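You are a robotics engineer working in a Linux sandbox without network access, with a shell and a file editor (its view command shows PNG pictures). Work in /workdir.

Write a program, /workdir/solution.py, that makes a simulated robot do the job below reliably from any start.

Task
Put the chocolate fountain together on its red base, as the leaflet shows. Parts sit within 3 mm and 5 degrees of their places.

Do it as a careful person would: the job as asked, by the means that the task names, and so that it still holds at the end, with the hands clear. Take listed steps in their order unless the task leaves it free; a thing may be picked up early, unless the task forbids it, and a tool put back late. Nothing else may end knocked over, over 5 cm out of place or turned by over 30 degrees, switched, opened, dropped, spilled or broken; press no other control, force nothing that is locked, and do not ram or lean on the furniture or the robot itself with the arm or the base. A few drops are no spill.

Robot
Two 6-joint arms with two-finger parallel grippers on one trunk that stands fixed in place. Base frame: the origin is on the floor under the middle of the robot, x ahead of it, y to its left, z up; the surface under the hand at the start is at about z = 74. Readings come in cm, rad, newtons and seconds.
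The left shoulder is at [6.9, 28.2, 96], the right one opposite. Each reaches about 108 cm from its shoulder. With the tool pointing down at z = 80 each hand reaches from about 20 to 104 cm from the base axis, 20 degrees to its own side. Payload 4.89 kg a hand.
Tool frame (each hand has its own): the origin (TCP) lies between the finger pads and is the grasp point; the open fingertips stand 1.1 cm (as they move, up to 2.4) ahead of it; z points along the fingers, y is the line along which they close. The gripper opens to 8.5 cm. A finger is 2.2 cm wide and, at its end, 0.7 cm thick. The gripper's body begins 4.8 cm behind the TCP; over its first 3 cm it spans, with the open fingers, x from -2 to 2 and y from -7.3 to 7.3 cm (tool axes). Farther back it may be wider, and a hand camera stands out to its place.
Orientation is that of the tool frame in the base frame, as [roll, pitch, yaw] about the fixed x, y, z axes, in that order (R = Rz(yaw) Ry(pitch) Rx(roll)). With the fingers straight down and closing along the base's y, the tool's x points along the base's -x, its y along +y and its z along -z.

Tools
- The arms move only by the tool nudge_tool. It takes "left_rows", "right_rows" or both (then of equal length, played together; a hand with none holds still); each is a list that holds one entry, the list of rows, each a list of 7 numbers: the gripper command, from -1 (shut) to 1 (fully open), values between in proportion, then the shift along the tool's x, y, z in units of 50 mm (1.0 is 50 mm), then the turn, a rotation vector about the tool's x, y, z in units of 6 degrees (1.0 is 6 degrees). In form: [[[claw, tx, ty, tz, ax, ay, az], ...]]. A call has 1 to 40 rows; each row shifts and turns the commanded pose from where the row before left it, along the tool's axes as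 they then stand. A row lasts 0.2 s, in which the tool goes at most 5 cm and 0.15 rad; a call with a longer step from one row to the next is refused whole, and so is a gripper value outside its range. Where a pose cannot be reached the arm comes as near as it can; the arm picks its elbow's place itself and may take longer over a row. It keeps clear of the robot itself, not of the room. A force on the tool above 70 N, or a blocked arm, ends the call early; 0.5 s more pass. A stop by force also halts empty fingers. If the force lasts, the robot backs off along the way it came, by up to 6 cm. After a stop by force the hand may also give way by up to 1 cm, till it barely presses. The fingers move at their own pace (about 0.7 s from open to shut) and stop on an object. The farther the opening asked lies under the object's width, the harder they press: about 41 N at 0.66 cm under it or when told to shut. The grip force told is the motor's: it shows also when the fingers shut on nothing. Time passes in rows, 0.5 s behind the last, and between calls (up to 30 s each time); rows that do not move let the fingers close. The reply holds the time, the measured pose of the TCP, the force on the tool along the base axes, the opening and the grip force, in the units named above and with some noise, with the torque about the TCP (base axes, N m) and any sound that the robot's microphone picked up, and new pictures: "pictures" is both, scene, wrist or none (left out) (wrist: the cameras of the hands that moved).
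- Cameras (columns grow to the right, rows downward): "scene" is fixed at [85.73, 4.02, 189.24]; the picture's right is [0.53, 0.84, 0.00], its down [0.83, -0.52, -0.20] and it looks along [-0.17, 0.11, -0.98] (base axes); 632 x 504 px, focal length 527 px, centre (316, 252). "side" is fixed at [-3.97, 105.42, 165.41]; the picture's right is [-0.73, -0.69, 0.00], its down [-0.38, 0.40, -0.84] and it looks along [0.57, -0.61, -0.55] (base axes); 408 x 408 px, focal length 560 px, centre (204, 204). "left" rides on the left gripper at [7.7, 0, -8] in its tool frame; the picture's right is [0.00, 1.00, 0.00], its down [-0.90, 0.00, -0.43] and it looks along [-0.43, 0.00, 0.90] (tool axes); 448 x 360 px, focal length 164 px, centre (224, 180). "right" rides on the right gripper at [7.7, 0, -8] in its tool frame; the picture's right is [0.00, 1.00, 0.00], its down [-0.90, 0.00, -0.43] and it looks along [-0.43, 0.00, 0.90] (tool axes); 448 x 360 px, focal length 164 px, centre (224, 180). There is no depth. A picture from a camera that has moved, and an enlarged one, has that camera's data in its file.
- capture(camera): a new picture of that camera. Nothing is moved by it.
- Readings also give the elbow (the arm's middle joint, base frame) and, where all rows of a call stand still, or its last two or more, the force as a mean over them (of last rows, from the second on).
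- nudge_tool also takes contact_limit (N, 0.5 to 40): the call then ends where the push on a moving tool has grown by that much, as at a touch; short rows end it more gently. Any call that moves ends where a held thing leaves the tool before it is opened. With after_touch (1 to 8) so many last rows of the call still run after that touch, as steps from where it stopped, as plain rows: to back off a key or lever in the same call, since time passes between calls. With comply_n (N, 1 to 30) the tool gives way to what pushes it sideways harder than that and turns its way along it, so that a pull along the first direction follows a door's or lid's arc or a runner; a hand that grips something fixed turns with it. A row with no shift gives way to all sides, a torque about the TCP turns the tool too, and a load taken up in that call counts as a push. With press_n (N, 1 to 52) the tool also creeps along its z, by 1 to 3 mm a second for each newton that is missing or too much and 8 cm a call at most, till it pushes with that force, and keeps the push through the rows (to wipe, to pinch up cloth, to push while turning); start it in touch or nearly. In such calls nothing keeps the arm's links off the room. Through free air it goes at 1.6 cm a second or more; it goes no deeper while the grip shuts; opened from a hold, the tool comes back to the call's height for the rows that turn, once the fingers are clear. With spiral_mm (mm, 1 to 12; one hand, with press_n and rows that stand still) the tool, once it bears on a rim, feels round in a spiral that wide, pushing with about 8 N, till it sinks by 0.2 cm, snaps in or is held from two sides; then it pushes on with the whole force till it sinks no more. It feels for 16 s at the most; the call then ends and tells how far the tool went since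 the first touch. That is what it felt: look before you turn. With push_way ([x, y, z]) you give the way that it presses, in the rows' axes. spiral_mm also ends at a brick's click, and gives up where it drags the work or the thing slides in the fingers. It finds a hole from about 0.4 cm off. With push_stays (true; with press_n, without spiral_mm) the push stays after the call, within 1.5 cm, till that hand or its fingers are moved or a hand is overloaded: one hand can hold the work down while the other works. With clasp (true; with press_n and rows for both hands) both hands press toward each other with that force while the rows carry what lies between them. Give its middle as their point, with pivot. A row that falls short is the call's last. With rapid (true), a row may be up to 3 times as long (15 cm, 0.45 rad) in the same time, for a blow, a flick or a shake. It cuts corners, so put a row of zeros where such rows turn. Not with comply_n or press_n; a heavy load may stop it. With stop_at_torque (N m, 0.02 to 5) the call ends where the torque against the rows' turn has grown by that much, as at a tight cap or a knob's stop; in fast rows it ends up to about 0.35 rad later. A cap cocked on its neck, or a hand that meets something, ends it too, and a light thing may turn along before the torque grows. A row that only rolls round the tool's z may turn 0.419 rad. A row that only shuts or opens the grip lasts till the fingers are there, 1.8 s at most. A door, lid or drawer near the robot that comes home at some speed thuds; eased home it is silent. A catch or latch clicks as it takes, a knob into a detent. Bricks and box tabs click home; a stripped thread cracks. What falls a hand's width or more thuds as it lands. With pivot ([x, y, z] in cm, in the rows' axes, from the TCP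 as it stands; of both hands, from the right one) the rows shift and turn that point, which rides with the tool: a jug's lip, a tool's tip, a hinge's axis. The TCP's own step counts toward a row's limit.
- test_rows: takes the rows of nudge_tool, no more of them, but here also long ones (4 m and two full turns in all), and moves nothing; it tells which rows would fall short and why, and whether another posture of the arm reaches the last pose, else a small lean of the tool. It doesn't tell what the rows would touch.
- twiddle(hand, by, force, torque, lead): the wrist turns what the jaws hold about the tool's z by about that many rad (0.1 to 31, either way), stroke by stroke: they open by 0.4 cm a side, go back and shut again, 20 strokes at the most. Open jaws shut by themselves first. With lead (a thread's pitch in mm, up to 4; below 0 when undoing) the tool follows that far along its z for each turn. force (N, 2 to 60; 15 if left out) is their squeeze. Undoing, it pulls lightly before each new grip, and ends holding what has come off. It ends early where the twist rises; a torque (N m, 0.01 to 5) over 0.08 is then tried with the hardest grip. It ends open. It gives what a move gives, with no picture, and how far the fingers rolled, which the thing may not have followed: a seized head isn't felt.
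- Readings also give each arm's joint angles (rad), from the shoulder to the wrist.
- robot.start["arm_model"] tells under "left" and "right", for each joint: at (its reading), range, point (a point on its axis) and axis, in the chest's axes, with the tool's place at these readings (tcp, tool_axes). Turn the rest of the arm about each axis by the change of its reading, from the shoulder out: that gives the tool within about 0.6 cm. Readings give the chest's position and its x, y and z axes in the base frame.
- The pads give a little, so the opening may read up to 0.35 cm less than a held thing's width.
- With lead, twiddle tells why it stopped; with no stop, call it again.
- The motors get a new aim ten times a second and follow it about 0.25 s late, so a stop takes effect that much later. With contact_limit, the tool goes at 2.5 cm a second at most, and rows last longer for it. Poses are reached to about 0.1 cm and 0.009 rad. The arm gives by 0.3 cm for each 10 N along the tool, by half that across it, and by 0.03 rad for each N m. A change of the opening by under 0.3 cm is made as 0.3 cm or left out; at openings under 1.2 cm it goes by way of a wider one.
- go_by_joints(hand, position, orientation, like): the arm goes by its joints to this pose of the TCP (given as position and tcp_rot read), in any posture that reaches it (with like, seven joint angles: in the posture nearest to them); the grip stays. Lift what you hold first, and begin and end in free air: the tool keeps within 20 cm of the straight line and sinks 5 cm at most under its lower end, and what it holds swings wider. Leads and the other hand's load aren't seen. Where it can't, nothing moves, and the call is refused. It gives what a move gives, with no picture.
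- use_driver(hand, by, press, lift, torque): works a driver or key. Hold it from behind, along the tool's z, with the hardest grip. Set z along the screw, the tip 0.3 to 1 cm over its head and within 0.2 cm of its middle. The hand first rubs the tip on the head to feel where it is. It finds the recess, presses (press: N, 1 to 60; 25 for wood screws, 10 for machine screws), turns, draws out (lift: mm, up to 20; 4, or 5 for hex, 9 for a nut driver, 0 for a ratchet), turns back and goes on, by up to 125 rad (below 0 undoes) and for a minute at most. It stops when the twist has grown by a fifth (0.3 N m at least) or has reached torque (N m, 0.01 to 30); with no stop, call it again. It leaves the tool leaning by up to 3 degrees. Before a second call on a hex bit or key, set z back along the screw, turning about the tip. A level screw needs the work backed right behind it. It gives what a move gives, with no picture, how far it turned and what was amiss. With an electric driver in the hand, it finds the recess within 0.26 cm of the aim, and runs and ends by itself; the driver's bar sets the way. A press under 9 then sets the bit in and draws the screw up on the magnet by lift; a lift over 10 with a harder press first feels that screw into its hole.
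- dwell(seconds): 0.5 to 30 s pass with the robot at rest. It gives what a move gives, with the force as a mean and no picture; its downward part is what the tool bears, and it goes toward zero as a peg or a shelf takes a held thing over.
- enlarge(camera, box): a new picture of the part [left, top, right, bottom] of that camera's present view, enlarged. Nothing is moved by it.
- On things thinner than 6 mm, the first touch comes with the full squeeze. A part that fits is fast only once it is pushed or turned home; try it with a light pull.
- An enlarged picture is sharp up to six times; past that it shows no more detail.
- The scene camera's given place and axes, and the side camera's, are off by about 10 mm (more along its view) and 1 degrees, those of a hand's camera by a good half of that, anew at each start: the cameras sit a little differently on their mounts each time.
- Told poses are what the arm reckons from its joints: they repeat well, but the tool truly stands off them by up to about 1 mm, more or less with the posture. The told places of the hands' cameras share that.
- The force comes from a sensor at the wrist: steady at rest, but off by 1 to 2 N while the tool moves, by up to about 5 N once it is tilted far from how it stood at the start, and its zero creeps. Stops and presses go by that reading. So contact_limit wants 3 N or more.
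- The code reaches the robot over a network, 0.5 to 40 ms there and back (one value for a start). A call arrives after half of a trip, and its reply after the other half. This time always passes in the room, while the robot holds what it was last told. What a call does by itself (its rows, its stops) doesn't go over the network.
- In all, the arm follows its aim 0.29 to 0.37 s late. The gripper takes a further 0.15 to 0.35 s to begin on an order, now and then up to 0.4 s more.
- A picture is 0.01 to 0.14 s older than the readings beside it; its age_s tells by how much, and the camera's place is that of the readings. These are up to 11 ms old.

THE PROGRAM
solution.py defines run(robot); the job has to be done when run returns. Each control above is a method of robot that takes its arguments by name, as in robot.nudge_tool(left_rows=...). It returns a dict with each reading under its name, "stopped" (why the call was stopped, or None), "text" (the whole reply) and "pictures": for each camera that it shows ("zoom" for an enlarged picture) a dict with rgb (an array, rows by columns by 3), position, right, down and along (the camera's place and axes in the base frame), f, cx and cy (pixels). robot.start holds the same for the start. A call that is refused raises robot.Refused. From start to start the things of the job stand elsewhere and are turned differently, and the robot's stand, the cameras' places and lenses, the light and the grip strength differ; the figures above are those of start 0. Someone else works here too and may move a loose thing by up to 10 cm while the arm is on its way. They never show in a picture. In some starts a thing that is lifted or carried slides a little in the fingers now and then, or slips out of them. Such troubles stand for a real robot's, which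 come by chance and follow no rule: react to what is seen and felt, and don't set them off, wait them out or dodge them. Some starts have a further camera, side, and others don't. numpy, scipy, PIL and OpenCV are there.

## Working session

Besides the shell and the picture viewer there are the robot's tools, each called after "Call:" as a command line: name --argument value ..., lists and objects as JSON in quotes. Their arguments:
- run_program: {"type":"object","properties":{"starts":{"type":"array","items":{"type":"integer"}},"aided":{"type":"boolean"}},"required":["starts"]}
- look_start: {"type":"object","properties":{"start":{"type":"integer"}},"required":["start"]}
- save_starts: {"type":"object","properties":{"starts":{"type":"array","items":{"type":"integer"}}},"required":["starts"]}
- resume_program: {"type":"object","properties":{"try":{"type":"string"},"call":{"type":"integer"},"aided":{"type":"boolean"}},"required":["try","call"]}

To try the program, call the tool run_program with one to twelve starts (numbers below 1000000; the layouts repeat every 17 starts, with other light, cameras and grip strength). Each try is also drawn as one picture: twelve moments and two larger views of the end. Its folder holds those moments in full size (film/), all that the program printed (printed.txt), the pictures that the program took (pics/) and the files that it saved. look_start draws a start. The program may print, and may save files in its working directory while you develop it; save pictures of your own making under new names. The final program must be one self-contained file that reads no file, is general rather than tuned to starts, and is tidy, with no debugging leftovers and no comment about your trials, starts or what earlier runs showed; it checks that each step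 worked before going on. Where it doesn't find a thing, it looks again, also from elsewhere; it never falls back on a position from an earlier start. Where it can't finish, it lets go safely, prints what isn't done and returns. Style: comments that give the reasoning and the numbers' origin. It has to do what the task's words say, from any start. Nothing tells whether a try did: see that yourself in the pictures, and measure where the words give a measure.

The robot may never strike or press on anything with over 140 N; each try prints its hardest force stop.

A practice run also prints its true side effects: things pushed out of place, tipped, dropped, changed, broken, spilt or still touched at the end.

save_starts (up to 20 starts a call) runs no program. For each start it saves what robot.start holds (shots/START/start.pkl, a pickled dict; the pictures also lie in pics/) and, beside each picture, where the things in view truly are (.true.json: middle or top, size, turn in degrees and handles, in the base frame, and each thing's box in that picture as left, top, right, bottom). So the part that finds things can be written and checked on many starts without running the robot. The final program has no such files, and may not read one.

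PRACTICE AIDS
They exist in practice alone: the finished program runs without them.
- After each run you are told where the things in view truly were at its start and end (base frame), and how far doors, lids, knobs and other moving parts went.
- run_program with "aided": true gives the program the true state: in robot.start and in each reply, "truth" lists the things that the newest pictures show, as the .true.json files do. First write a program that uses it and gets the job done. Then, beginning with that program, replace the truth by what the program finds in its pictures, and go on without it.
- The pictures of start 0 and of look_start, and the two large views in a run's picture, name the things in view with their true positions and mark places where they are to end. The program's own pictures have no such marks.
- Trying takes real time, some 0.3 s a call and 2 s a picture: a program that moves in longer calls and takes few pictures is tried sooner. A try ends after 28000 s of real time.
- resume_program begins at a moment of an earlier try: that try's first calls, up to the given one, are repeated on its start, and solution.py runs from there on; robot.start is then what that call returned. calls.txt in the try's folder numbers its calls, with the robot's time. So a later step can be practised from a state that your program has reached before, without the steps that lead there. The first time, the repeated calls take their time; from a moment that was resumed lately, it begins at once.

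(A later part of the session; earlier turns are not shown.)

```bash
cd /workdir && ls -la . src dev && wc -l src/*.py dev/*.py && cat build.sh
```

```text
.:
total 84
drwxr-xr-x  8 agent agent  4096 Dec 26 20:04 .
drwxr-xr-x 22 root  root   4096 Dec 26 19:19 ..
-rwxr-xr-x  1 agent agent   287 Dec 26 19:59 build.sh
drwxr-xr-x  2 agent agent  4096 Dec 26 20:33 dev
drwxr-xr-x  2 agent agent  4096 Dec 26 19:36 pics
drwxr-xr-x 22 agent agent  4096 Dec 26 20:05 runs
drwxr-xr-x 19 agent agent  4096 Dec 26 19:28 shots
-rw-r--r--  1 agent agent 43911 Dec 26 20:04 solution.py
drwxr-xr-x  2 agent agent  4096 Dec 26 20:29 src
drwxr-xr-x  3 agent agent  4096 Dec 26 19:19 start0

dev:
total 164
drwxr-xr-x 2 agent agent 4096 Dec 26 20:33 .
drwxr-xr-x 8 agent agent 4096 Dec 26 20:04 ..
-rw-r--r-- 1 agent agent  780 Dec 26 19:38 cal0.pkl
-rw-r--r-- 1 agent agent 2009 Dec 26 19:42 cal1.pkl
-rw-r--r-- 1 agent agent  712 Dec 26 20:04 collect.py
-rw-r--r-- 1 agent agent 2901 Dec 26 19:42 dims.py
-rw-r--r-- 1 agent agent 1352 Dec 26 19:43 dims2.py
-rw-r--r-- 1 agent agent 1755 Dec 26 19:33 ex1.py
-rw-r--r-- 1 agent agent 1541 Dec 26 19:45 ex2.py
-rw-r--r-- 1 agent agent 2192 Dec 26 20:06 fake.py
-rw-r--r-- 1 agent agent 1819 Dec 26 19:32 kin.py
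-rw-r--r-- 1 agent agent 1199 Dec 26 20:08 lib.py
-rw-r--r-- 1 agent agent 3918 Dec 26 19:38 meas.py
-rw-r--r-- 1 agent agent 1162 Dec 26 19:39 meas2.py
-rw-r--r-- 1 agent agent 2463 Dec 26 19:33 mov.py
-rw-r--r-- 1 agent agent  626 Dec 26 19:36 sheet.py
-rw-r--r-- 1 agent agent  634 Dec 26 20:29 survey0.pkl
-rw-r--r-- 1 agent agent  634 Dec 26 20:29 survey1.pkl
-rw-r--r-- 1 agent agent  634 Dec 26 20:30 survey10.pkl
-rw-r--r-- 1 agent agent  634 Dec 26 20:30 survey11.pkl
-rw-r--r-- 1 agent agent  634 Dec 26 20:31 survey12.pkl
-rw-r--r-- 1 agent agent  634 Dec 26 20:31 survey13.pkl
-rw-r--r-- 1 agent agent  634 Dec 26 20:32 survey14.pkl
-rw-r--r-- 1 agent agent  634 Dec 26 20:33 survey15.pkl
-rw-r--r-- 1 agent agent  634 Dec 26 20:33 survey16.pkl
-rw-r--r-- 1 agent agent  634 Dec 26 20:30 survey2.pkl
-rw-r--r-- 1 agent agent  634 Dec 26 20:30 survey3.pkl
-rw-r--r-- 1 agent agent  634 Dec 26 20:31 survey4.pkl
-rw-r--r-- 1 agent agent  634 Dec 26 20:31 survey5.pkl
-rw-r--r-- 1 agent agent  634 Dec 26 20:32 survey6.pkl
-rw-r--r-- 1 agent agent  634 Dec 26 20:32 survey7.pkl
-rw-r--r-- 1 agent agent  634 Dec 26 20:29 survey8.pkl
-rw-r--r-- 1 agent agent  634 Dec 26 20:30 survey9.pkl
-rw-r--r-- 1 agent agent 1020 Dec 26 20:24 t_aug.py
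-rw-r--r-- 1 agent agent  969 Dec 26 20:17 t_col.py
-rw-r--r-- 1 agent agent 1018 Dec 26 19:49 t_hand.py
-rw-r--r-- 1 agent agent  770 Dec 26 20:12 t_leaf.py
-rw-r--r-- 1 agent agent 1049 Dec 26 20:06 t_mask.py
-rw-r--r-- 1 agent agent 1880 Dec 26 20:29 t_plan.py
-rw-r--r-- 1 agent agent 1426 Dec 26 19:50 t_search.py
-rw-r--r-- 1 agent agent 1477 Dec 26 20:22 t_survey.py

src:
total 80
drwxr-xr-x 2 agent agent  4096 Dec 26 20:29 .
drwxr-xr-x 8 agent agent  4096 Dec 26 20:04 ..
-rw-r--r-- 1 agent agent  2833 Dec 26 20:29 00_head.py
-rw-r--r-- 1 agent agent 12241 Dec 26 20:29 10_shapes.py
-rw-r--r-- 1 agent agent  9425 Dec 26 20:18 20_picture.py
-rw-r--r-- 1 agent agent  8582 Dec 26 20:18 25_search.py
-rw-r--r-- 1 agent agent  6432 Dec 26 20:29 30_arm.py
-rw-r--r-- 1 agent agent  3533 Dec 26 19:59 40_hand.py
-rw-r--r-- 1 agent agent  6498 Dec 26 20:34 50_bench.py
-rw-r--r-- 1 agent agent 10939 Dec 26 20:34 60_plan.py
   94 src/00_head.py
  236 src/10_shapes.py
  175 src/20_picture.py
  154 src/25_search.py
  121 src/30_arm.py
   68 src/40_hand.py
  116 src/50_bench.py
  189 src/60_plan.py
   17 dev/collect.py
   44 dev/dims.py
   22 dev/dims2.py
   34 dev/ex1.py
   35 dev/ex2.py
   35 dev/fake.py
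   41 dev/kin.py
   20 dev/lib.py
   73 dev/meas.py
   22 dev/meas2.py
   46 dev/mov.py
   12 dev/sheet.py
   21 dev/t_aug.py
   20 dev/t_col.py
   21 dev/t_hand.py
   14 dev/t_leaf.py
   20 dev/t_mask.py
   31 dev/t_plan.py
   22 dev/t_search.py
   24 dev/t_survey.py
 1727 total
#!/bin/sh
cd /workdir
python3 - "$@" <<'P'
import glob,sys
parts=[open(f).read().strip('\n') for f in sorted(glob.glob('src/[0-9]*.py'))+sys.argv[1:]]
open('solution.py','w').write('\n\n\n'.join(parts)+'\n')
P
python3 -m py_compile solution.py && rm -rf __pycache__ && wc -l solution.py
```

```bash
cd /workdir && cat src/00_head.py src/10_shapes.py
```

```text
"""Put the chocolate fountain together: basin, auger, column, three tiers, crown.

Every part is a turned body, so one kind of model serves all of them: its outline, fitted to the
edges in enlarged pictures.  The fixed camera finds the parts, a hand's camera measures each one
before it is gripped, again in the fingers, and once more on its seat.  Lengths are in cm.
"""
import copy
from collections import namedtuple

import cv2
import numpy as np
from scipy.optimize import least_squares
from scipy.spatial.transform import Rotation

UP = np.array([0.0, 0.0, 1.0])
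TABLE = 74.0            # given with the task
BOARD = TABLE + 1.0     # the blue board is 1 cm thick
BOARD_HALF = np.array([15.0, 42.0])                 # half its depth and length
TABLE_FROM, TABLE_TO = (-42.0, -60.0), (38.0, 60.0)  # the table's corners, from the board's middle


def unit(v):
    return v / (np.linalg.norm(v, axis=-1, keepdims=True) + 1e-12)


def dot(a, b):
    return (a * b).sum(-1)


def turn(vector):
    return Rotation.from_rotvec(vector).as_matrix()


def turn_vector(matrix):
    return Rotation.from_matrix(matrix).as_rotvec()


def angle(a, b):
    return float(np.arctan2(np.linalg.norm(np.cross(a, b)), a @ b))


def swing(a, b):
    """The smallest rotation that takes direction a to direction b."""
    axis = np.cross(a, b)
    if np.linalg.norm(axis) < 1e-9:
        axis = np.cross(a, [0.3, 0.5, 0.8])
    return turn(unit(axis) * angle(a, b))


def heading(azimuth):
    return np.stack([np.cos(azimuth), np.sin(azimuth), np.zeros_like(azimuth)], -1)


class Pose:
    """A position p with axes R (as columns), or a stack of them."""

    def __init__(self, p, R=None):
        self.p = np.array(p, float)
        self.R = np.eye(3) if R is None else np.array(R, float)

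    def __matmul__(self, other):
        return Pose(self.p + (self.R @ other.p[..., None])[..., 0], self.R @ other.R)

    def __getitem__(self, index):
        return Pose(self.p[index], self.R[index])

    @property
    def z(self):
        return self.R[..., 2]

    def inverse(self):
        return Pose(-self.R.T @ self.p, self.R.T)

    def out(self, points):
        return np.asarray(points) @ self.R.T + self.p

    def into(self, points):
        return (np.asarray(points) - self.p) @ self.R

    def shifted(self, by):
        return Pose(self.p + by, self.R)

    def turned(self, rotation, about):
        return Pose(about + rotation @ (self.p - about), rotation @ self.R)

    def toward(self, other, share):
        return Pose(self.p + share * (other.p - self.p),
                    turn(share * turn_vector(other.R @ self.R.T)) @ self.R)

    def gap(self, other):
        """How far (cm) and by what angle the other pose is off."""
        return np.linalg.norm(other.p - self.p), np.linalg.norm(turn_vector(other.R @ self.R.T))


# ---------------------------------------------------------------------------------------------
# The things
# ---------------------------------------------------------------------------------------------

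class Turned:
    """A turned body.  outline: its cut as (radius, height), counter-clockwise."""

    has_spin = False

    def __init__(self, outline):
        self.outline = np.array(outline, float)
        self.rough = self       # the shape that a search goes by
        self.views = {}         # edges already worked out for the search
        self.ends = np.roll(self.outline, -1, 0)
        along = unit(self.ends - self.outline)
        self.normals = np.c_[along[:, 1], -along[:, 0]]
        self.radius, self.height = self.outline.max(0)
        self.middle = np.array([0.0, 0.0, self.height / 2])
        self._distance = None

    def hull(self, count=12):
        """Points on the outside, enough to frame the body or to find its lowest point."""
        corners = cv2.convexHull(self.rough.outline.astype(np.float32))[:, 0]
        around = heading(np.arange(count) * 2 * np.pi / count)
        return np.vstack([r * around + z * UP for r, z in corners])

    def balls(self):
        """Balls that roughly fill the body's hull, as in hand_balls."""
        size = min(self.radius, self.height / 2)
        ring, rise = self.radius - size, self.height - 2 * size
        around = heading(np.linspace(0, 2 * np.pi, int(2 * np.pi * ring / size) + 1, endpoint=False))
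        centres = [share * ring * way + (size + z) * UP for share in (0.0, 0.5, 1.0) for way in around
                   for z in np.linspace(0, rise, int(rise / size) + 1)]
        return np.array([(*centre, size, 0.4 * size) for centre in np.unique(centres, axis=0)])

    def edges(self, eye, step):
        """Points, about step apart, and their tangents, on the edges seen from eye."""
        far, side = np.hypot(eye[0], eye[1]), np.arctan2(eye[1], eye[0])
        points, tangents, outward = [], [], []
        for i, ((r, z), (r1, z1), n) in enumerate(zip(self.outline, self.ends, self.normals)):
            before = self.normals[i - 1]
            if r > 0.05:
                # A corner of the cut shows as a circle if it is sharp (over 25 degrees) or
                # where only one of its two faces looks at the camera.
                count = max(12, int(2 * np.pi * r / step))
                radial = heading(side + (np.arange(count) + 0.5) * 2 * np.pi / count)
                view = np.c_[radial @ eye - r, np.full(count, eye[2] - z)]
                faces = (view @ n > 0).astype(int) + (view @ before > 0)
                radial = radial[(faces == 1) | ((faces == 2) & (n @ before < 0.9))]
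                mean = unit(n + before)
                points.append(r * radial + z * UP)
                tangents.append(np.cross(UP, radial))
                outward.append(mean[0] * radial + mean[1] * UP)
            if n[0] > 0.3 and far > 1e-6:
                # An outer wall shows two lines where the sight grazes it.
                cosine = (r - n[1] * (eye[2] - z) / n[0]) / far
                count = int(np.hypot(r1 - r, z1 - z) / step + 0.5)
                if abs(cosine) < 1 and count:
                    share = (np.arange(count)[:, None] + 0.5) / count
                    for sign in (-1, 1):
                        radial = heading(side + sign * np.arccos(cosine))
                        run = (r1 - r) * radial + (z1 - z) * UP
                        points.append(r * radial + z * UP + share * run)
                        tangents.append(np.tile(unit(run), (count, 1)))
                        outward.append(np.tile(n[0] * radial + n[1] * UP, (count, 1)))
        points, tangents = np.vstack(points), np.vstack(tangents)
        seen = ~self.hides(points + 0.03 * np.vstack(outward), eye)
        return points[seen], tangents[seen]

    def hides(self, points, eye):
        """Which of the points lie behind this body, seen from eye?"""
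        ray = eye - points
        z, dz = points[:, 2:], ray[:, 2:]
        nr, nz = self.normals.T
        nr = np.where(np.abs(nr) < 1e-3, 1e-3, nr)      # a flat face as a very blunt cone
        # Each face is a cone nr * r = e - nz * z, which the ray meets at a quadratic's roots.
        g, dg = nr * self.outline[:, 0] + nz * (self.outline[:, 1] - z), -nz * dz
        a = nr ** 2 * (ray[:, :2] ** 2).sum(1)[:, None] - dg ** 2
        b = nr ** 2 * (ray[:, :2] * points[:, :2]).sum(1)[:, None] - g * dg
        c = nr ** 2 * (points[:, :2] ** 2).sum(1)[:, None] - g ** 2
        root = b * b - a * c
        run = self.ends - self.outline
        hidden = np.zeros(len(points), bool)
        for sign in (-1, 1):
            t = (-b + sign * np.sqrt(np.maximum(root, 0))) / np.where(a == 0, 1e-12, a)
            r = np.hypot(points[:, :1] + t * ray[:, :1], points[:, 1:2] + t * ray[:, 1:2])
            dr, dh = r - self.outline[:, 0], z + t * dz - self.outline[:, 1]
            share = (dr * run[:, 0] + dh * run[:, 1]) / (run ** 2).sum(1)
            hidden |= ((root > 0) & (t > 0) & (t < 1) & (share >= 0) & (share <= 1)
                       & (np.abs(dr * nr + dh * nz) < 0.01)).any(1)
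        return hidden

    def distance(self, points):
        """Distance of points from the body, below zero inside; from a 0.5 mm map of the cut."""
        cell, rim = 0.05, 15.0
        if self._distance is None:
            size = int((self.height + 2 * rim) / cell), int((self.radius + rim) / cell)
            solid = np.zeros(size, np.uint8)
            cv2.fillPoly(solid, [np.round((self.rough.outline + [0, rim]) / cell).astype(np.int32)], 1)
            self._distance = cell * (cv2.distanceTransform(1 - solid, cv2.DIST_L2, 5)
                                     - cv2.distanceTransform(solid, cv2.DIST_L2, 5))
        rows, columns = self._distance.shape
        row = np.clip((points[..., 2] + rim) / cell + 0.5, 0, rows - 1).astype(int)
        column = np.minimum(np.hypot(points[..., 0], points[..., 1]) / cell + 0.5, columns - 1)
        return self._distance[row, column.astype(int)]


class Auger(Turned):
    """Hub, shaft and cap, with a right-handed flight of 8 turns, 1.35 apart and 0.22 thick."""

    has_spin = True

    def __init__(self, on_stand=False):
        self.foot = 0.6 * on_stand
        start = [(0, 0), (2.2, 0), (2.2, 0.5)] if on_stand else [(0, 2.3), (0.5, 2.3), (0.5, 0)]

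        def outline(middle):
            return np.vstack([start, np.add([(0.92, 0), (0.92, 2.2), *middle, (0.7, 13.3), (0.7, 15.1),
                                             (0.61, 15.35), (0.4, 15.6), (0, 15.6)], [0, self.foot])])

        super().__init__(outline([(0.7, 2.4), (0.42, 2.4), (0.42, 13.3)]))
        self.rough = Turned(outline([(1.03, 2.7), (1.03, 13.0)]))
        self.radius = self.rough.radius

    def edges(self, eye, step):
        points, tangents = super().edges(eye, step)
        bare = np.abs(points[:, 2] - self.foot - 7.9) > 5.65        # the flight hides the rest
        around = np.arange(1.0, 16 * np.pi - 1.0, step)
        radial = heading(around)
        rim = 1.05 * radial + (self.foot + 2.7 + 1.35 * around[:, None] / (2 * np.pi)) * UP
        run = unit(1.05 * np.cross(UP, radial) + 1.35 / (2 * np.pi) * UP)
        rim[:, 2] -= 0.22 * (eye[2] > rim[:, 2])        # of its two rims the farther one stands out
        near = radial @ unit(eye * [1, 1, 0]) > -0.1
        return np.vstack([points[bare], rim[near]]), np.vstack([tangents[bare], run[near]])

    def hides(self, points, eye):
        return self.rough.hides(points, eye)


class Leaflet:
    """A card that leans back, toward x, on a flat foot; y runs along its lower edge."""

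    half_width, half_depth, height, lean = 21.0, 9.65, 26.5, np.radians(30)

    def distance(self, points):
        x, y, z = np.moveaxis(points, -1, 0)
        before = z * np.sin(self.lean) - (x + self.half_depth) * np.cos(self.lean)
        return np.maximum.reduce([before, x - self.half_depth, np.abs(y) - self.half_width,
                                  z - self.height])

    def hides(self, points, eye):
        way = points[:, None] + np.arange(0, 45, 1.5)[:, None] * unit(eye - points)[:, None]
        return (self.distance(way) < 0.5).any(1)

    def hull(self):
        face = self.face(np.array([[-1], [1]]), np.array([0, 1]))
        return np.vstack([face, face[::2] * [-1, 1, 1]])

    def face(self, across, up):
        """Points of the printed face: across from -1 to 1, up from 0 to 1."""
        across, up = (np.ravel(share) for share in np.broadcast_arrays(across, up))
        return np.c_[up * self.height * np.tan(self.lean) - self.half_depth,
                     across * self.half_width, up * self.height]


def tier(bore, neck, dome):
    """A dome (its outside, from the rim inward) 0.3 thick, under a neck 1.6 high."""
    foot = dome[-1][1] + 0.35
    under = [(r - 0.15, z - 0.25) for r, z in dome[:0:-1]] + [(dome[0][0] - 0.25, 0)]
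    return Turned([(bore, foot - 0.28)] + under + dome
                  + [(neck, foot), (neck, foot + 1.6), (bore, foot + 1.6)])


class Thing:
    """What is known of one thing.

    walls: the (radius, from, to) of the walls that fingers can hold, the best first.
    rests: the ways it can lie on a flat top, as (lean of its axis, height of its middle).
    """

    def __init__(self, name, shape, walls=(), rests=()):
        self.name, self.shape, self.walls = name, shape, walls
        self.rests = rests or [(0.0, shape.height / 2)]
        self.pose = None        # None: not found
        self.seated = False

    @property
    def middle(self):
        return self.pose.out(self.shape.middle)


# The outlines were measured, to about 0.3 mm, by fitting circles to pictures from several sides.
def make_things():
    base = Turned([(0, 0), (7.52, 0), (7.58, 1.5), (7.38, 3.5), (6.96, 5.3), (6.6, 6.17),
                   (6.02, 6.85), (1.18, 6.85), (1.18, 8.58), (0.98, 8.8), (0.39, 8.8),
                   (0.39, 10.8), (0.24, 11.0), (0, 11.0)])
    basin = Turned([(1.24, 0), (6.55, 0), (9.43, 2.47), (8.97, 2.74), (6.44, 0.3), (1.6, 0.3),
                    (1.6, 3.1), (1.24, 3.1)])
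    column = Turned([(1.7, 0), (2.45, 0), (2.45, 6.2), (2.11, 6.2), (2.11, 10.38), (1.81, 10.38),
                     (1.81, 14.28), (1.51, 14.28), (1.51, 17.6), (1.17, 17.6), (1.17, 3.6),
                     (1.7, 3.0)])
    crown = Turned([(1.6, 0), (1.95, 0), (1.95, 1.35), (2.7, 2.5), (2.7, 3.5), (2.39, 3.5),
                    (2.39, 2.5), (1.65, 1.5), (1.17, 1.5), (1.17, 1.1), (1.6, 1.1)])
    large = tier(2.19, 2.6, [(6.8, 0), (6.1, 1.17), (5.55, 1.68), (4.0, 2.55)])
    medium = tier(1.89, 2.3, [(5.4, 0), (4.92, 0.93), (4.42, 1.51), (3.3, 2.15)])
    small = tier(1.59, 2.0, [(4.1, 0), (3.75, 0.83), (3.4, 1.33), (2.8, 1.75)])
    stand = Turned([(0, 0), (2.2, 0), (2.2, 0.5), (0.4, 0.6), (0.4, 2.6), (0, 2.6)])
    things = [
        Thing("base", base), Thing("stand", stand), Thing("leaflet", Leaflet()),
        Thing("basin", basin, [(1.6, 0.9, 3.1)]),
        Thing("auger", Auger(), [(0.7, 13.4, 15.6), (1.05, 9.5, 12.5), (1.05, 6.0, 9.0)],
              [(0.0, 7.8), (np.pi / 2, 1.05)]),
        Thing("column", column, [(1.51, 14.28, 17.6), (1.81, 10.38, 14.28), (2.11, 6.2, 10.38),
                                 (2.45, 2.0, 6.2)], [(0.0, 8.8), (1.64, 2.25)]),
        Thing("large tier", large, [(2.6, 2.9, 4.5)]),
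        Thing("medium tier", medium, [(2.3, 2.5, 4.1)]),
        Thing("small tier", small, [(2.0, 2.1, 3.7)]),
        Thing("crown", crown, [(2.7, 1.5, 3.5)], [(0.0, 1.75), (1.28, 2.37), (np.pi, 1.75)]),
    ]
    return {thing.name: thing for thing in things}




# The leaflet's order.  For each part: what guides it, how high it sits on that, how far above
# its seat it is free of all, and how far above its seat the play narrows to about 1 mm.
Seat = namedtuple("Seat", "guide height free tight")
SEATS = {
    "basin": Seat("base", 6.85, 4.2, 1.8),
    "auger": Seat("basin", 1.95, 2.2, 2.0),
    "column": Seat("basin", 0.3, 17.3, 2.8),
    "large tier": Seat("column", 3.58, 14.1, 4.2),
    "medium tier": Seat("column", 8.16, 9.5, 3.9),
    "small tier": Seat("column", 12.46, 5.2, 3.3),
    "crown": Seat("column", 16.5, 1.1, 1.1),
}
```

```bash
cd /workdir && cat src/20_picture.py src/25_search.py
```

```text
# ---------------------------------------------------------------------------------------------
# Pictures, and fitting the things to them
# ---------------------------------------------------------------------------------------------

class Camera:
    """mount: where the camera truly sits, in the frame that the robot tells for it."""

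    def __init__(self, robot, name, hand=None):
        self.robot, self.name, self.hand = robot, name, hand
        self.mount = Pose([0, 0, 0])
        self.first = Picture(robot.start["pictures"][name], self)
        self.on_tool = hand and hand.pose.inverse() @ self.first.told

    def view(self, tool=None, covers=()):
        """A picture with the camera's lens and place alone, to work out what it would show."""
        view = copy.copy(self.first)
        view.covers = list(covers)
        if self.hand:
            view.told = (tool or self.hand.pose) @ self.on_tool
        return view

    def picture(self, covers, points=None, room=0.0):
        """A new picture, enlarged on these points and some room round them; None if out of view."""
        if points is None:
            return Picture(self.robot.capture(camera=self.name)["pictures"][self.name], self, covers)
        view = self.view()
        pixels = view.project(np.vstack([points + room * way for way in (*np.eye(3), *-np.eye(3))]))
        low, high = np.clip([pixels.min(0), pixels.max(0)], 0, view.size)
        if (high - low).min() < 4:
            return None
        # The box gets the picture's own shape; past six times no more detail shows.
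        half = view.size / 2 * np.clip(((high - low) / view.size).max(), 1 / 6, 1)
        middle = np.clip((low + high) / 2, half, view.size - half)
        box = [int(round(edge)) for edge in (*(middle - half), *(middle + half))]
        return Picture(self.robot.enlarge(camera=self.name, box=box)["pictures"]["zoom"], self, covers)


class Picture:
    def __init__(self, data, camera, covers=()):
        """covers: the (shape, pose) of what may hide a thing in this picture."""
        self.camera, self.covers = camera, list(covers)
        self.rgb = np.asarray(data["rgb"])
        axes = np.c_[data["right"], data["down"], data["along"]]
        self.told = Pose(data["position"], turn(turn_vector(axes)))
        self.f = data["f"]
        self.centre = np.array([data["cx"], data["cy"]]) - 0.5     # pixel middles are whole
        self.size = np.array(self.rgb.shape[1::-1])
        self._tensor, self._fields = None, {}

    @property
    def pose(self):
        return self.told @ self.camera.mount

    def project(self, points):
        local = self.pose.into(points)
        return self.centre + self.f * local[..., :2] / np.maximum(local[..., 2:], 0.1)

    def ray(self, pixels):
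        flat = (np.asarray(pixels, float) - self.centre) / self.f
        return np.concatenate([flat, np.ones_like(flat[..., :1])], -1) @ self.pose.R.T

    def sample(self, image, points):
        """The values that an image of this picture's size has where these points show."""
        u, v = np.moveaxis(np.clip(self.project(points) + 0.5, 0, self.size - 1).astype(int), -1, 0)
        return image[v, u]

    def shows(self, pixels, rim=3):
        return ((pixels > rim) & (pixels < self.size - 1 - rim)).all(-1)

    def scale(self, point):
        """Pixels for each cm at that point."""
        return self.f / max(self.pose.into(point)[2], 3.0)

    @property
    def tensor(self):
        """The colour gradient's square (xx, xy, yy), in units of the picture's own grain."""
        if self._tensor is None:
            # The root lifts the edges in dark regions; the blur takes out the pixel grain.
            image = cv2.GaussianBlur(np.sqrt(self.rgb.astype(np.float32) + 8) * 16, (0, 0), 0.8)
            gx, gy = cv2.Sobel(image, -1, 1, 0) / 8, cv2.Sobel(image, -1, 0, 1) / 8
            tensor = np.dstack([(gx * gx).sum(2), (gx * gy).sum(2), (gy * gy).sum(2)])
            grain = np.percentile((tensor[..., 0] + tensor[..., 2])[::3, ::3], 40)
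            self._tensor = tensor / np.float32(np.clip(grain, 0.7, 4.0))
        return self._tensor

    def field(self, blur):
        """Direction of the edges (doubled angle), 0 to 1 long; blur widens their reach."""
        blur = max(1, round(2 * blur)) / 2
        if blur not in self._fields:
            xx, xy, yy = cv2.split(cv2.GaussianBlur(self.tensor, (0, 0), blur))
            field = (xx - yy + 2j * xy) / (xx + yy + 12)
            field[[0, -1]] = field[:, [0, -1]] = 0
            self._fields[blur] = field.astype(np.complex64)
        return self._fields[blur]

    def edges(self, shape, pose, others=(), spacing=5.0):
        """The shape's edge points that this picture can show, with pixels and normals."""
        eye = self.pose.p
        points, tangents = shape.edges(pose.into(eye), spacing / self.scale(pose.out(shape.middle)))
        points, tangents = pose.out(points), tangents @ pose.R.T
        keep = self.shows(self.project(points)) & (points[:, 2] > TABLE - 0.5)
        points, tangents = points[keep], tangents[keep]
        for cover, place in [*self.covers, *others]:
            if cover is not shape and len(points):
                keep = ~cover.hides(place.into(points + 0.05 * unit(eye - points)), place.into(eye))
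                points, tangents = points[keep], tangents[keep]
        pixels = self.project(points)
        run = unit(self.project(points + 0.01 * tangents) - pixels)
        return points, pixels, np.c_[run[:, 1], -run[:, 0]]

    def nearest_edges(self, pixels, normals, reach):
        """For each pixel, the way along its normal to the likeliest edge, and a weight."""
        steps = np.arange(-reach - 1, reach + 1.01, 0.5)
        where = (pixels[:, None] + steps[:, None] * normals[:, None]).astype(np.float32)
        beside = (1.2 * normals[:, None, ::-1] * [1, -1]).astype(np.float32)
        xx, xy, yy = np.moveaxis(sum(cv2.remap(self.tensor, where + k * beside, None,
                                               cv2.INTER_LINEAR) for k in (-1, 0, 1)) / 3, 2, 0)
        nx, ny = normals[:, :1], normals[:, 1:]
        across = np.maximum(xx * nx * nx + 2 * xy * nx * ny + yy * ny * ny, 0)
        # An edge counts if it stands out from the grain and runs the way the model's does.
        worth = (across / (xx + yy + 1e-6)) ** 4 * across / (across + 8)
        level = np.sqrt(across)
        before, here, after = level[:, :-4], level[:, 2:-2], level[:, 4:]
        peak = (here >= level[:, 1:-3]) & (here > level[:, 3:-1]) & (2 * here > before + after)
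        merit = peak * worth[:, 2:-2] * here ** 0.25 * np.exp(-(steps[2:-2] / reach) ** 2)
        best = np.arange(len(pixels)), merit.argmax(1)
        bend = np.maximum(2 * here[best] - before[best] - after[best], 1e-6)
        way = steps[2:-2][best[1]] + np.clip(0.5 * (after[best] - before[best]) / bend, -0.5, 0.5)
        return way, peak[best] * worth[:, 2:-2][best]

    def support(self, shape, pose, others=()):
        """Share of the shape's visible edges that the picture bears out; less if few of them show."""
        _, pixels, normals = self.edges(shape, pose, others)
        if len(pixels) == 0:
            return 0.0
        way, worth = self.nearest_edges(pixels, normals, 2)
        return ((worth > 0.3) & (np.abs(way) < 1.25)).sum() / max(len(pixels), 60)

    def agreement(self, shape, pose):
        """Like support, but it tells a near miss from a wide one."""
        _, pixels, normals = self.edges(shape, pose)
        u, v = (pixels + 0.5).astype(int).T
        return (self.field(2)[v, u] * (normals[:, 0] - 1j * normals[:, 1]) ** 2).real.sum()


def fit(picture, shape, pose, expected, spread, others=()):
    """Move the pose till the shape's edges meet the picture's.

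    spread: how far it may be from expected: sideways and in height (cm), and in lean (rad).
    others: the (shape, pose) of further things that may hide it.
    Gauss-Newton, with the edges sought anew and nearer (reach, in pixels) in each round.
    """
    spread = np.array([spread[0], spread[0], spread[1]] + [spread[2]] * 3)
    eye = picture.pose
    for reach in (6, 4, 3, 2, 2):
        points, pixels, normals = picture.edges(shape, pose, others)
        if len(points) < 6:
            break
        way, worth = picture.nearest_edges(pixels, normals, reach)
        local, middle = eye.into(points), pose.out(shape.middle)
        pull = np.c_[normals, -dot(normals, local[:, :2]) / local[:, 2]] * picture.f / local[:, 2:]
        pull = pull @ eye.R.T                   # pixels for each cm that a point moves
        rows = np.c_[pull, np.cross(points - middle, pull)]
        tie = np.diag(1 / spread)
        if shape.has_spin:
            tie[3:, 3:] = tie[3:, 3:] @ (np.eye(3) - 0.999 * np.outer(pose.z, pose.z))
        off = np.r_[expected.out(shape.middle) - middle, turn_vector(swing(pose.z, expected.z))] / spread
        step = np.zeros(6)
        for width in (reach, reach / 2, reach / 3, reach / 3):
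            # Wrong matches fade out.  Neighbouring points err alike, hence the low weight.
            weight = 0.3 * worth / (1 + ((way - rows @ step) / width) ** 2) ** 2
            step = np.linalg.solve(tie.T @ tie + rows.T @ (weight[:, None] * rows),
                                   tie.T @ off + rows.T @ (weight * way))
        pose = pose.turned(turn(step[3:]), middle).shifted(step[:3])
    return pose
def view_of(shape, elevation, far, count=72):
    """Edge points and tangents as seen from so many 5-degree steps off the axis, x to the eye."""
    far = 2 ** (round(2 * np.log2(far)) / 2)
    if (elevation, far) not in shape.views:
        off = np.radians(5 * elevation + 2.5)
        points, tangents = shape.edges(shape.middle + far * np.array([np.sin(off), 0, np.cos(off)]), 0.3)
        some = np.linspace(0, len(points) - 1, count).astype(int)
        shape.views[elevation, far] = (np.float32(points[some] - shape.middle),
                                       np.float32(tangents[some]))
    return shape.views[elevation, far]


def match(picture, shape, middles, axes, blur):
    """For many poses at once: how well the picture's edges run along the shape's (at most 1)."""
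    field, eye = picture.field(blur), picture.pose
    to_eye = eye.p - middles
    elevations = np.arccos(np.clip((unit(to_eye) * axes).sum(1), -0.9999, 0.9999)) // np.radians(5)
    beside = unit(np.cross(axes, to_eye))
    frames = np.float32(np.stack([np.cross(beside, axes), beside, axes], 1) @ eye.R)
    places = np.float32(eye.into(middles))
    far = np.median(np.linalg.norm(to_eye, axis=1))
    scores = np.zeros(len(middles))
    for elevation in np.unique(elevations):
        points, tangents = view_of(shape.rough, elevation, far)
        chosen = np.flatnonzero(elevations == elevation)
        for some in np.array_split(chosen, len(chosen) // 2000 + 1):
            local, run = points @ frames[some] + places[some, None], tangents @ frames[some]
            depth = np.maximum(local[..., 2], 1.0)
            x, y = local[..., 0] / depth, local[..., 1] / depth
            way = ((run[..., 0] - x * run[..., 2]) + 1j * (y * run[..., 2] - run[..., 1])) ** 2
            u = np.clip(x * picture.f + (picture.centre[0] + 0.5), 0, picture.size[0] - 1)
            v = np.clip(y * picture.f + (picture.centre[1] + 0.5), 0, picture.size[1] - 1)
            scores[some] = -((field[v.astype(int), u.astype(int)] * way).real
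                             / (np.abs(way) + 1e-9)).mean(1)
    return scores


def climb(picture, shape, middles, axes, spread, rounds=5, tries=24):
    """Improve each pose by ever smaller random steps.  spread: the first steps' size, as in fit."""
    random = np.random.default_rng(0)
    scale = picture.scale(middles.mean(0))
    every = np.arange(len(middles))
    for size in 0.65 ** np.arange(rounds):
        steps = size * random.normal(size=(len(middles), tries, 6))
        steps[:, 0] = 0
        new_middles = middles[:, None] + steps[..., :3] * [spread[0], spread[0], spread[1]]
        new_axes = unit(axes[:, None] + steps[..., 3:] * spread[2])
        scores = match(picture, shape, new_middles.reshape(-1, 3), new_axes.reshape(-1, 3),
                       min(0.5 * size * spread[0] * scale, 5)).reshape(-1, tries)
        best = every, scores.argmax(1)
        middles, axes = new_middles[best], new_axes[best]
    return middles, axes, scores[best]


def best_apart(middles, scores, count, apart):
    """Indices of the highest scores whose places lie apart."""
    order, chosen = np.argsort(-scores)[:4000], []
    while len(order) and len(chosen) < count:
        chosen.append(order[0])
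        order = order[np.linalg.norm(middles[order] - middles[order[0]], axis=1) > apart]
    return chosen


def posed(shape, middle, axis, like=None):
    """The pose with this middle and axis, spun about the axis as little as may be from like."""
    like = np.eye(3) if like is None else like.R
    axes = swing(like[:, 2], axis) @ like
    return Pose(middle - axes @ shape.middle, axes)


def sweep(picture, thing, spots):
    """The likeliest (score, pose) of a thing at rest whose middle is seen before one of the spots."""
    shape, found = thing.shape, []
    sights = (spots - picture.pose.p) / (spots - picture.pose.p)[:, 2:]
    for lean, height in thing.rests:
        middles, ways = spots + height * sights, np.zeros(1)
        if 0.1 < lean < 3.0:
            ways = np.radians(np.arange(0, 360, 5 if shape.height > 8 else 30))     # it lies
            middles = middles[::len(middles) // 600 + 1]
        axes = np.repeat(np.sin(lean) * heading(ways) + np.cos(lean) * UP, len(middles), 0)
        middles = np.tile(middles, (len(ways), 1))
        scores = match(picture, shape, middles, axes, min(0.2 * picture.scale(spots[0]), 5))
        best = best_apart(middles + 4 * axes, scores, 24 if len(ways) == 1 else 60, 0.7)
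        # A short part may lean by 20 degrees on the board's edge.
        middles, axes, scores = climb(picture, shape, middles[best], axes[best],
                                      (0.3, 0.4, 0.15 if shape.height < 8 else 0.04))
        found += [(scores[i] - 0.1 * (lean > 0), posed(shape, middles[i], axes[i]))
                  for i in best_apart(middles, scores, 2, 2.5)]
    return found


def pin_down(picture, shape, expected, spread, others=()):
    """Find a shape near where it is expected.  Returns its pose and the picture's support of it."""
    random = np.random.default_rng(0)
    middle = expected.out(shape.middle)
    scale = picture.scale(middle)
    steps = random.normal(size=(int(np.clip(3000 * spread[0], 500, 6000)), 6))
    middles = middle + steps[:, :3] * [spread[0], spread[0], 0.6 * spread[1]]
    axes = unit(expected.z + steps[:, 3:] * 0.6 * spread[2])
    reach = np.clip(0.2 * spread[0], 0.1, 0.25)
    scores = match(picture, shape, middles, axes, min(0.6 * reach * scale, 6))
    best = best_apart(middles, scores, 24, reach)
    middles, axes, scores = climb(picture, shape, middles[best], axes[best],
                                  (reach, 0.4 * spread[1], 0.4 * spread[2]), 6)
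    starts = [posed(shape, middles[i], axes[i], expected) for i in best_apart(middles, scores, 2, 0.2)]
    results = []
    for pose in starts + [expected]:
        if shape.has_spin:
            spun = [pose @ Pose([0, 0, 0], turn(spin * UP)) for spin in np.arange(16) * np.pi / 8]
            pose = max(spun, key=lambda p: picture.agreement(shape, p))
        pose = fit(picture, shape, pose, expected, spread, others)
        results.append((picture.support(shape, pose, others), pose))
    support, pose = max(results, key=lambda result: result[0])
    return pose, support


def warmth(picture):
    """How red against blue each pixel is: about 0.55 on the wood, -0.45 on the board."""
    rgb = cv2.GaussianBlur(picture.rgb, (0, 0), 1.0).astype(np.float32) + 8
    return np.log(rgb[..., 0] / rgb[..., 2]), rgb[..., 0]


def find_board(picture):
    """The pose, y along it, of the largest blue patch if that has the board's size, or None."""
    _, labels, stats, _ = cv2.connectedComponentsWithStats(np.uint8(warmth(picture)[0] < -0.12))
    for label in 1 + np.argsort(-stats[1:, cv2.CC_STAT_AREA])[:4]:
        rays = picture.ray(np.argwhere(labels == label)[:, ::-1])
        points = picture.pose.p + rays * (BOARD - picture.pose.p[2]) / rays[:, 2:]
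        middle, size, way = cv2.minAreaRect(np.float32(points[:, :2]))
        if np.abs(np.sort(size) / 2 - BOARD_HALF).max() < 5:
            way = (way + 90 * (size[0] > size[1]) + 90) % 180 - 90
            return Pose([*middle, TABLE], turn(np.radians(way) * UP))
    return None


def find_leaflet(picture, shape, paper, board):
    """The pose at which paper (a mask) fills the leaflet's face and goes no farther."""
    paper = cv2.morphologyEx(np.uint8(paper), cv2.MORPH_CLOSE, np.ones((9, 9), np.uint8))  # the print
    paper = cv2.GaussianBlur(2 * np.float32(paper) - 1, (0, 0), 1.5)
    paper[[0, -1]] = paper[:, [0, -1]] = 0
    line, ends = np.linspace(0, 1, 9), np.array([[-1.0], [1.0]])
    inside = np.vstack([shape.face(1.9 * line - 0.95, np.array([[0.03], [0.35], [0.65], [0.97]])),
                        shape.face(0.96 * ends, line)])
    beyond = np.vstack([shape.face(2 * line - 1, np.array([[-0.04], [1.04]])),
                        shape.face(1.05 * ends, line)])
    points, weights = np.vstack([inside, beyond]), np.r_[np.ones(len(inside)), -np.ones(len(beyond))]
    random = np.random.default_rng(0)
    guesses = random.uniform([10, -50, -0.6], [38, 50, 0.6], (12000, 3))     # behind the board
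    for size in 0.6 ** np.arange(6):
        poses = board @ Pose(guesses * [1, 1, 0], turn(guesses * UP))
        scores = picture.sample(paper, poses.p[:, None] + points @ poses.R.transpose(0, 2, 1)) @ weights
        best = np.argsort(-scores)[:20]
        guesses = np.repeat(guesses[best], 100, 0) + size * random.normal(size=(2000, 3)) * [2, 2, 0.08]
    return poses[best[0]]
```

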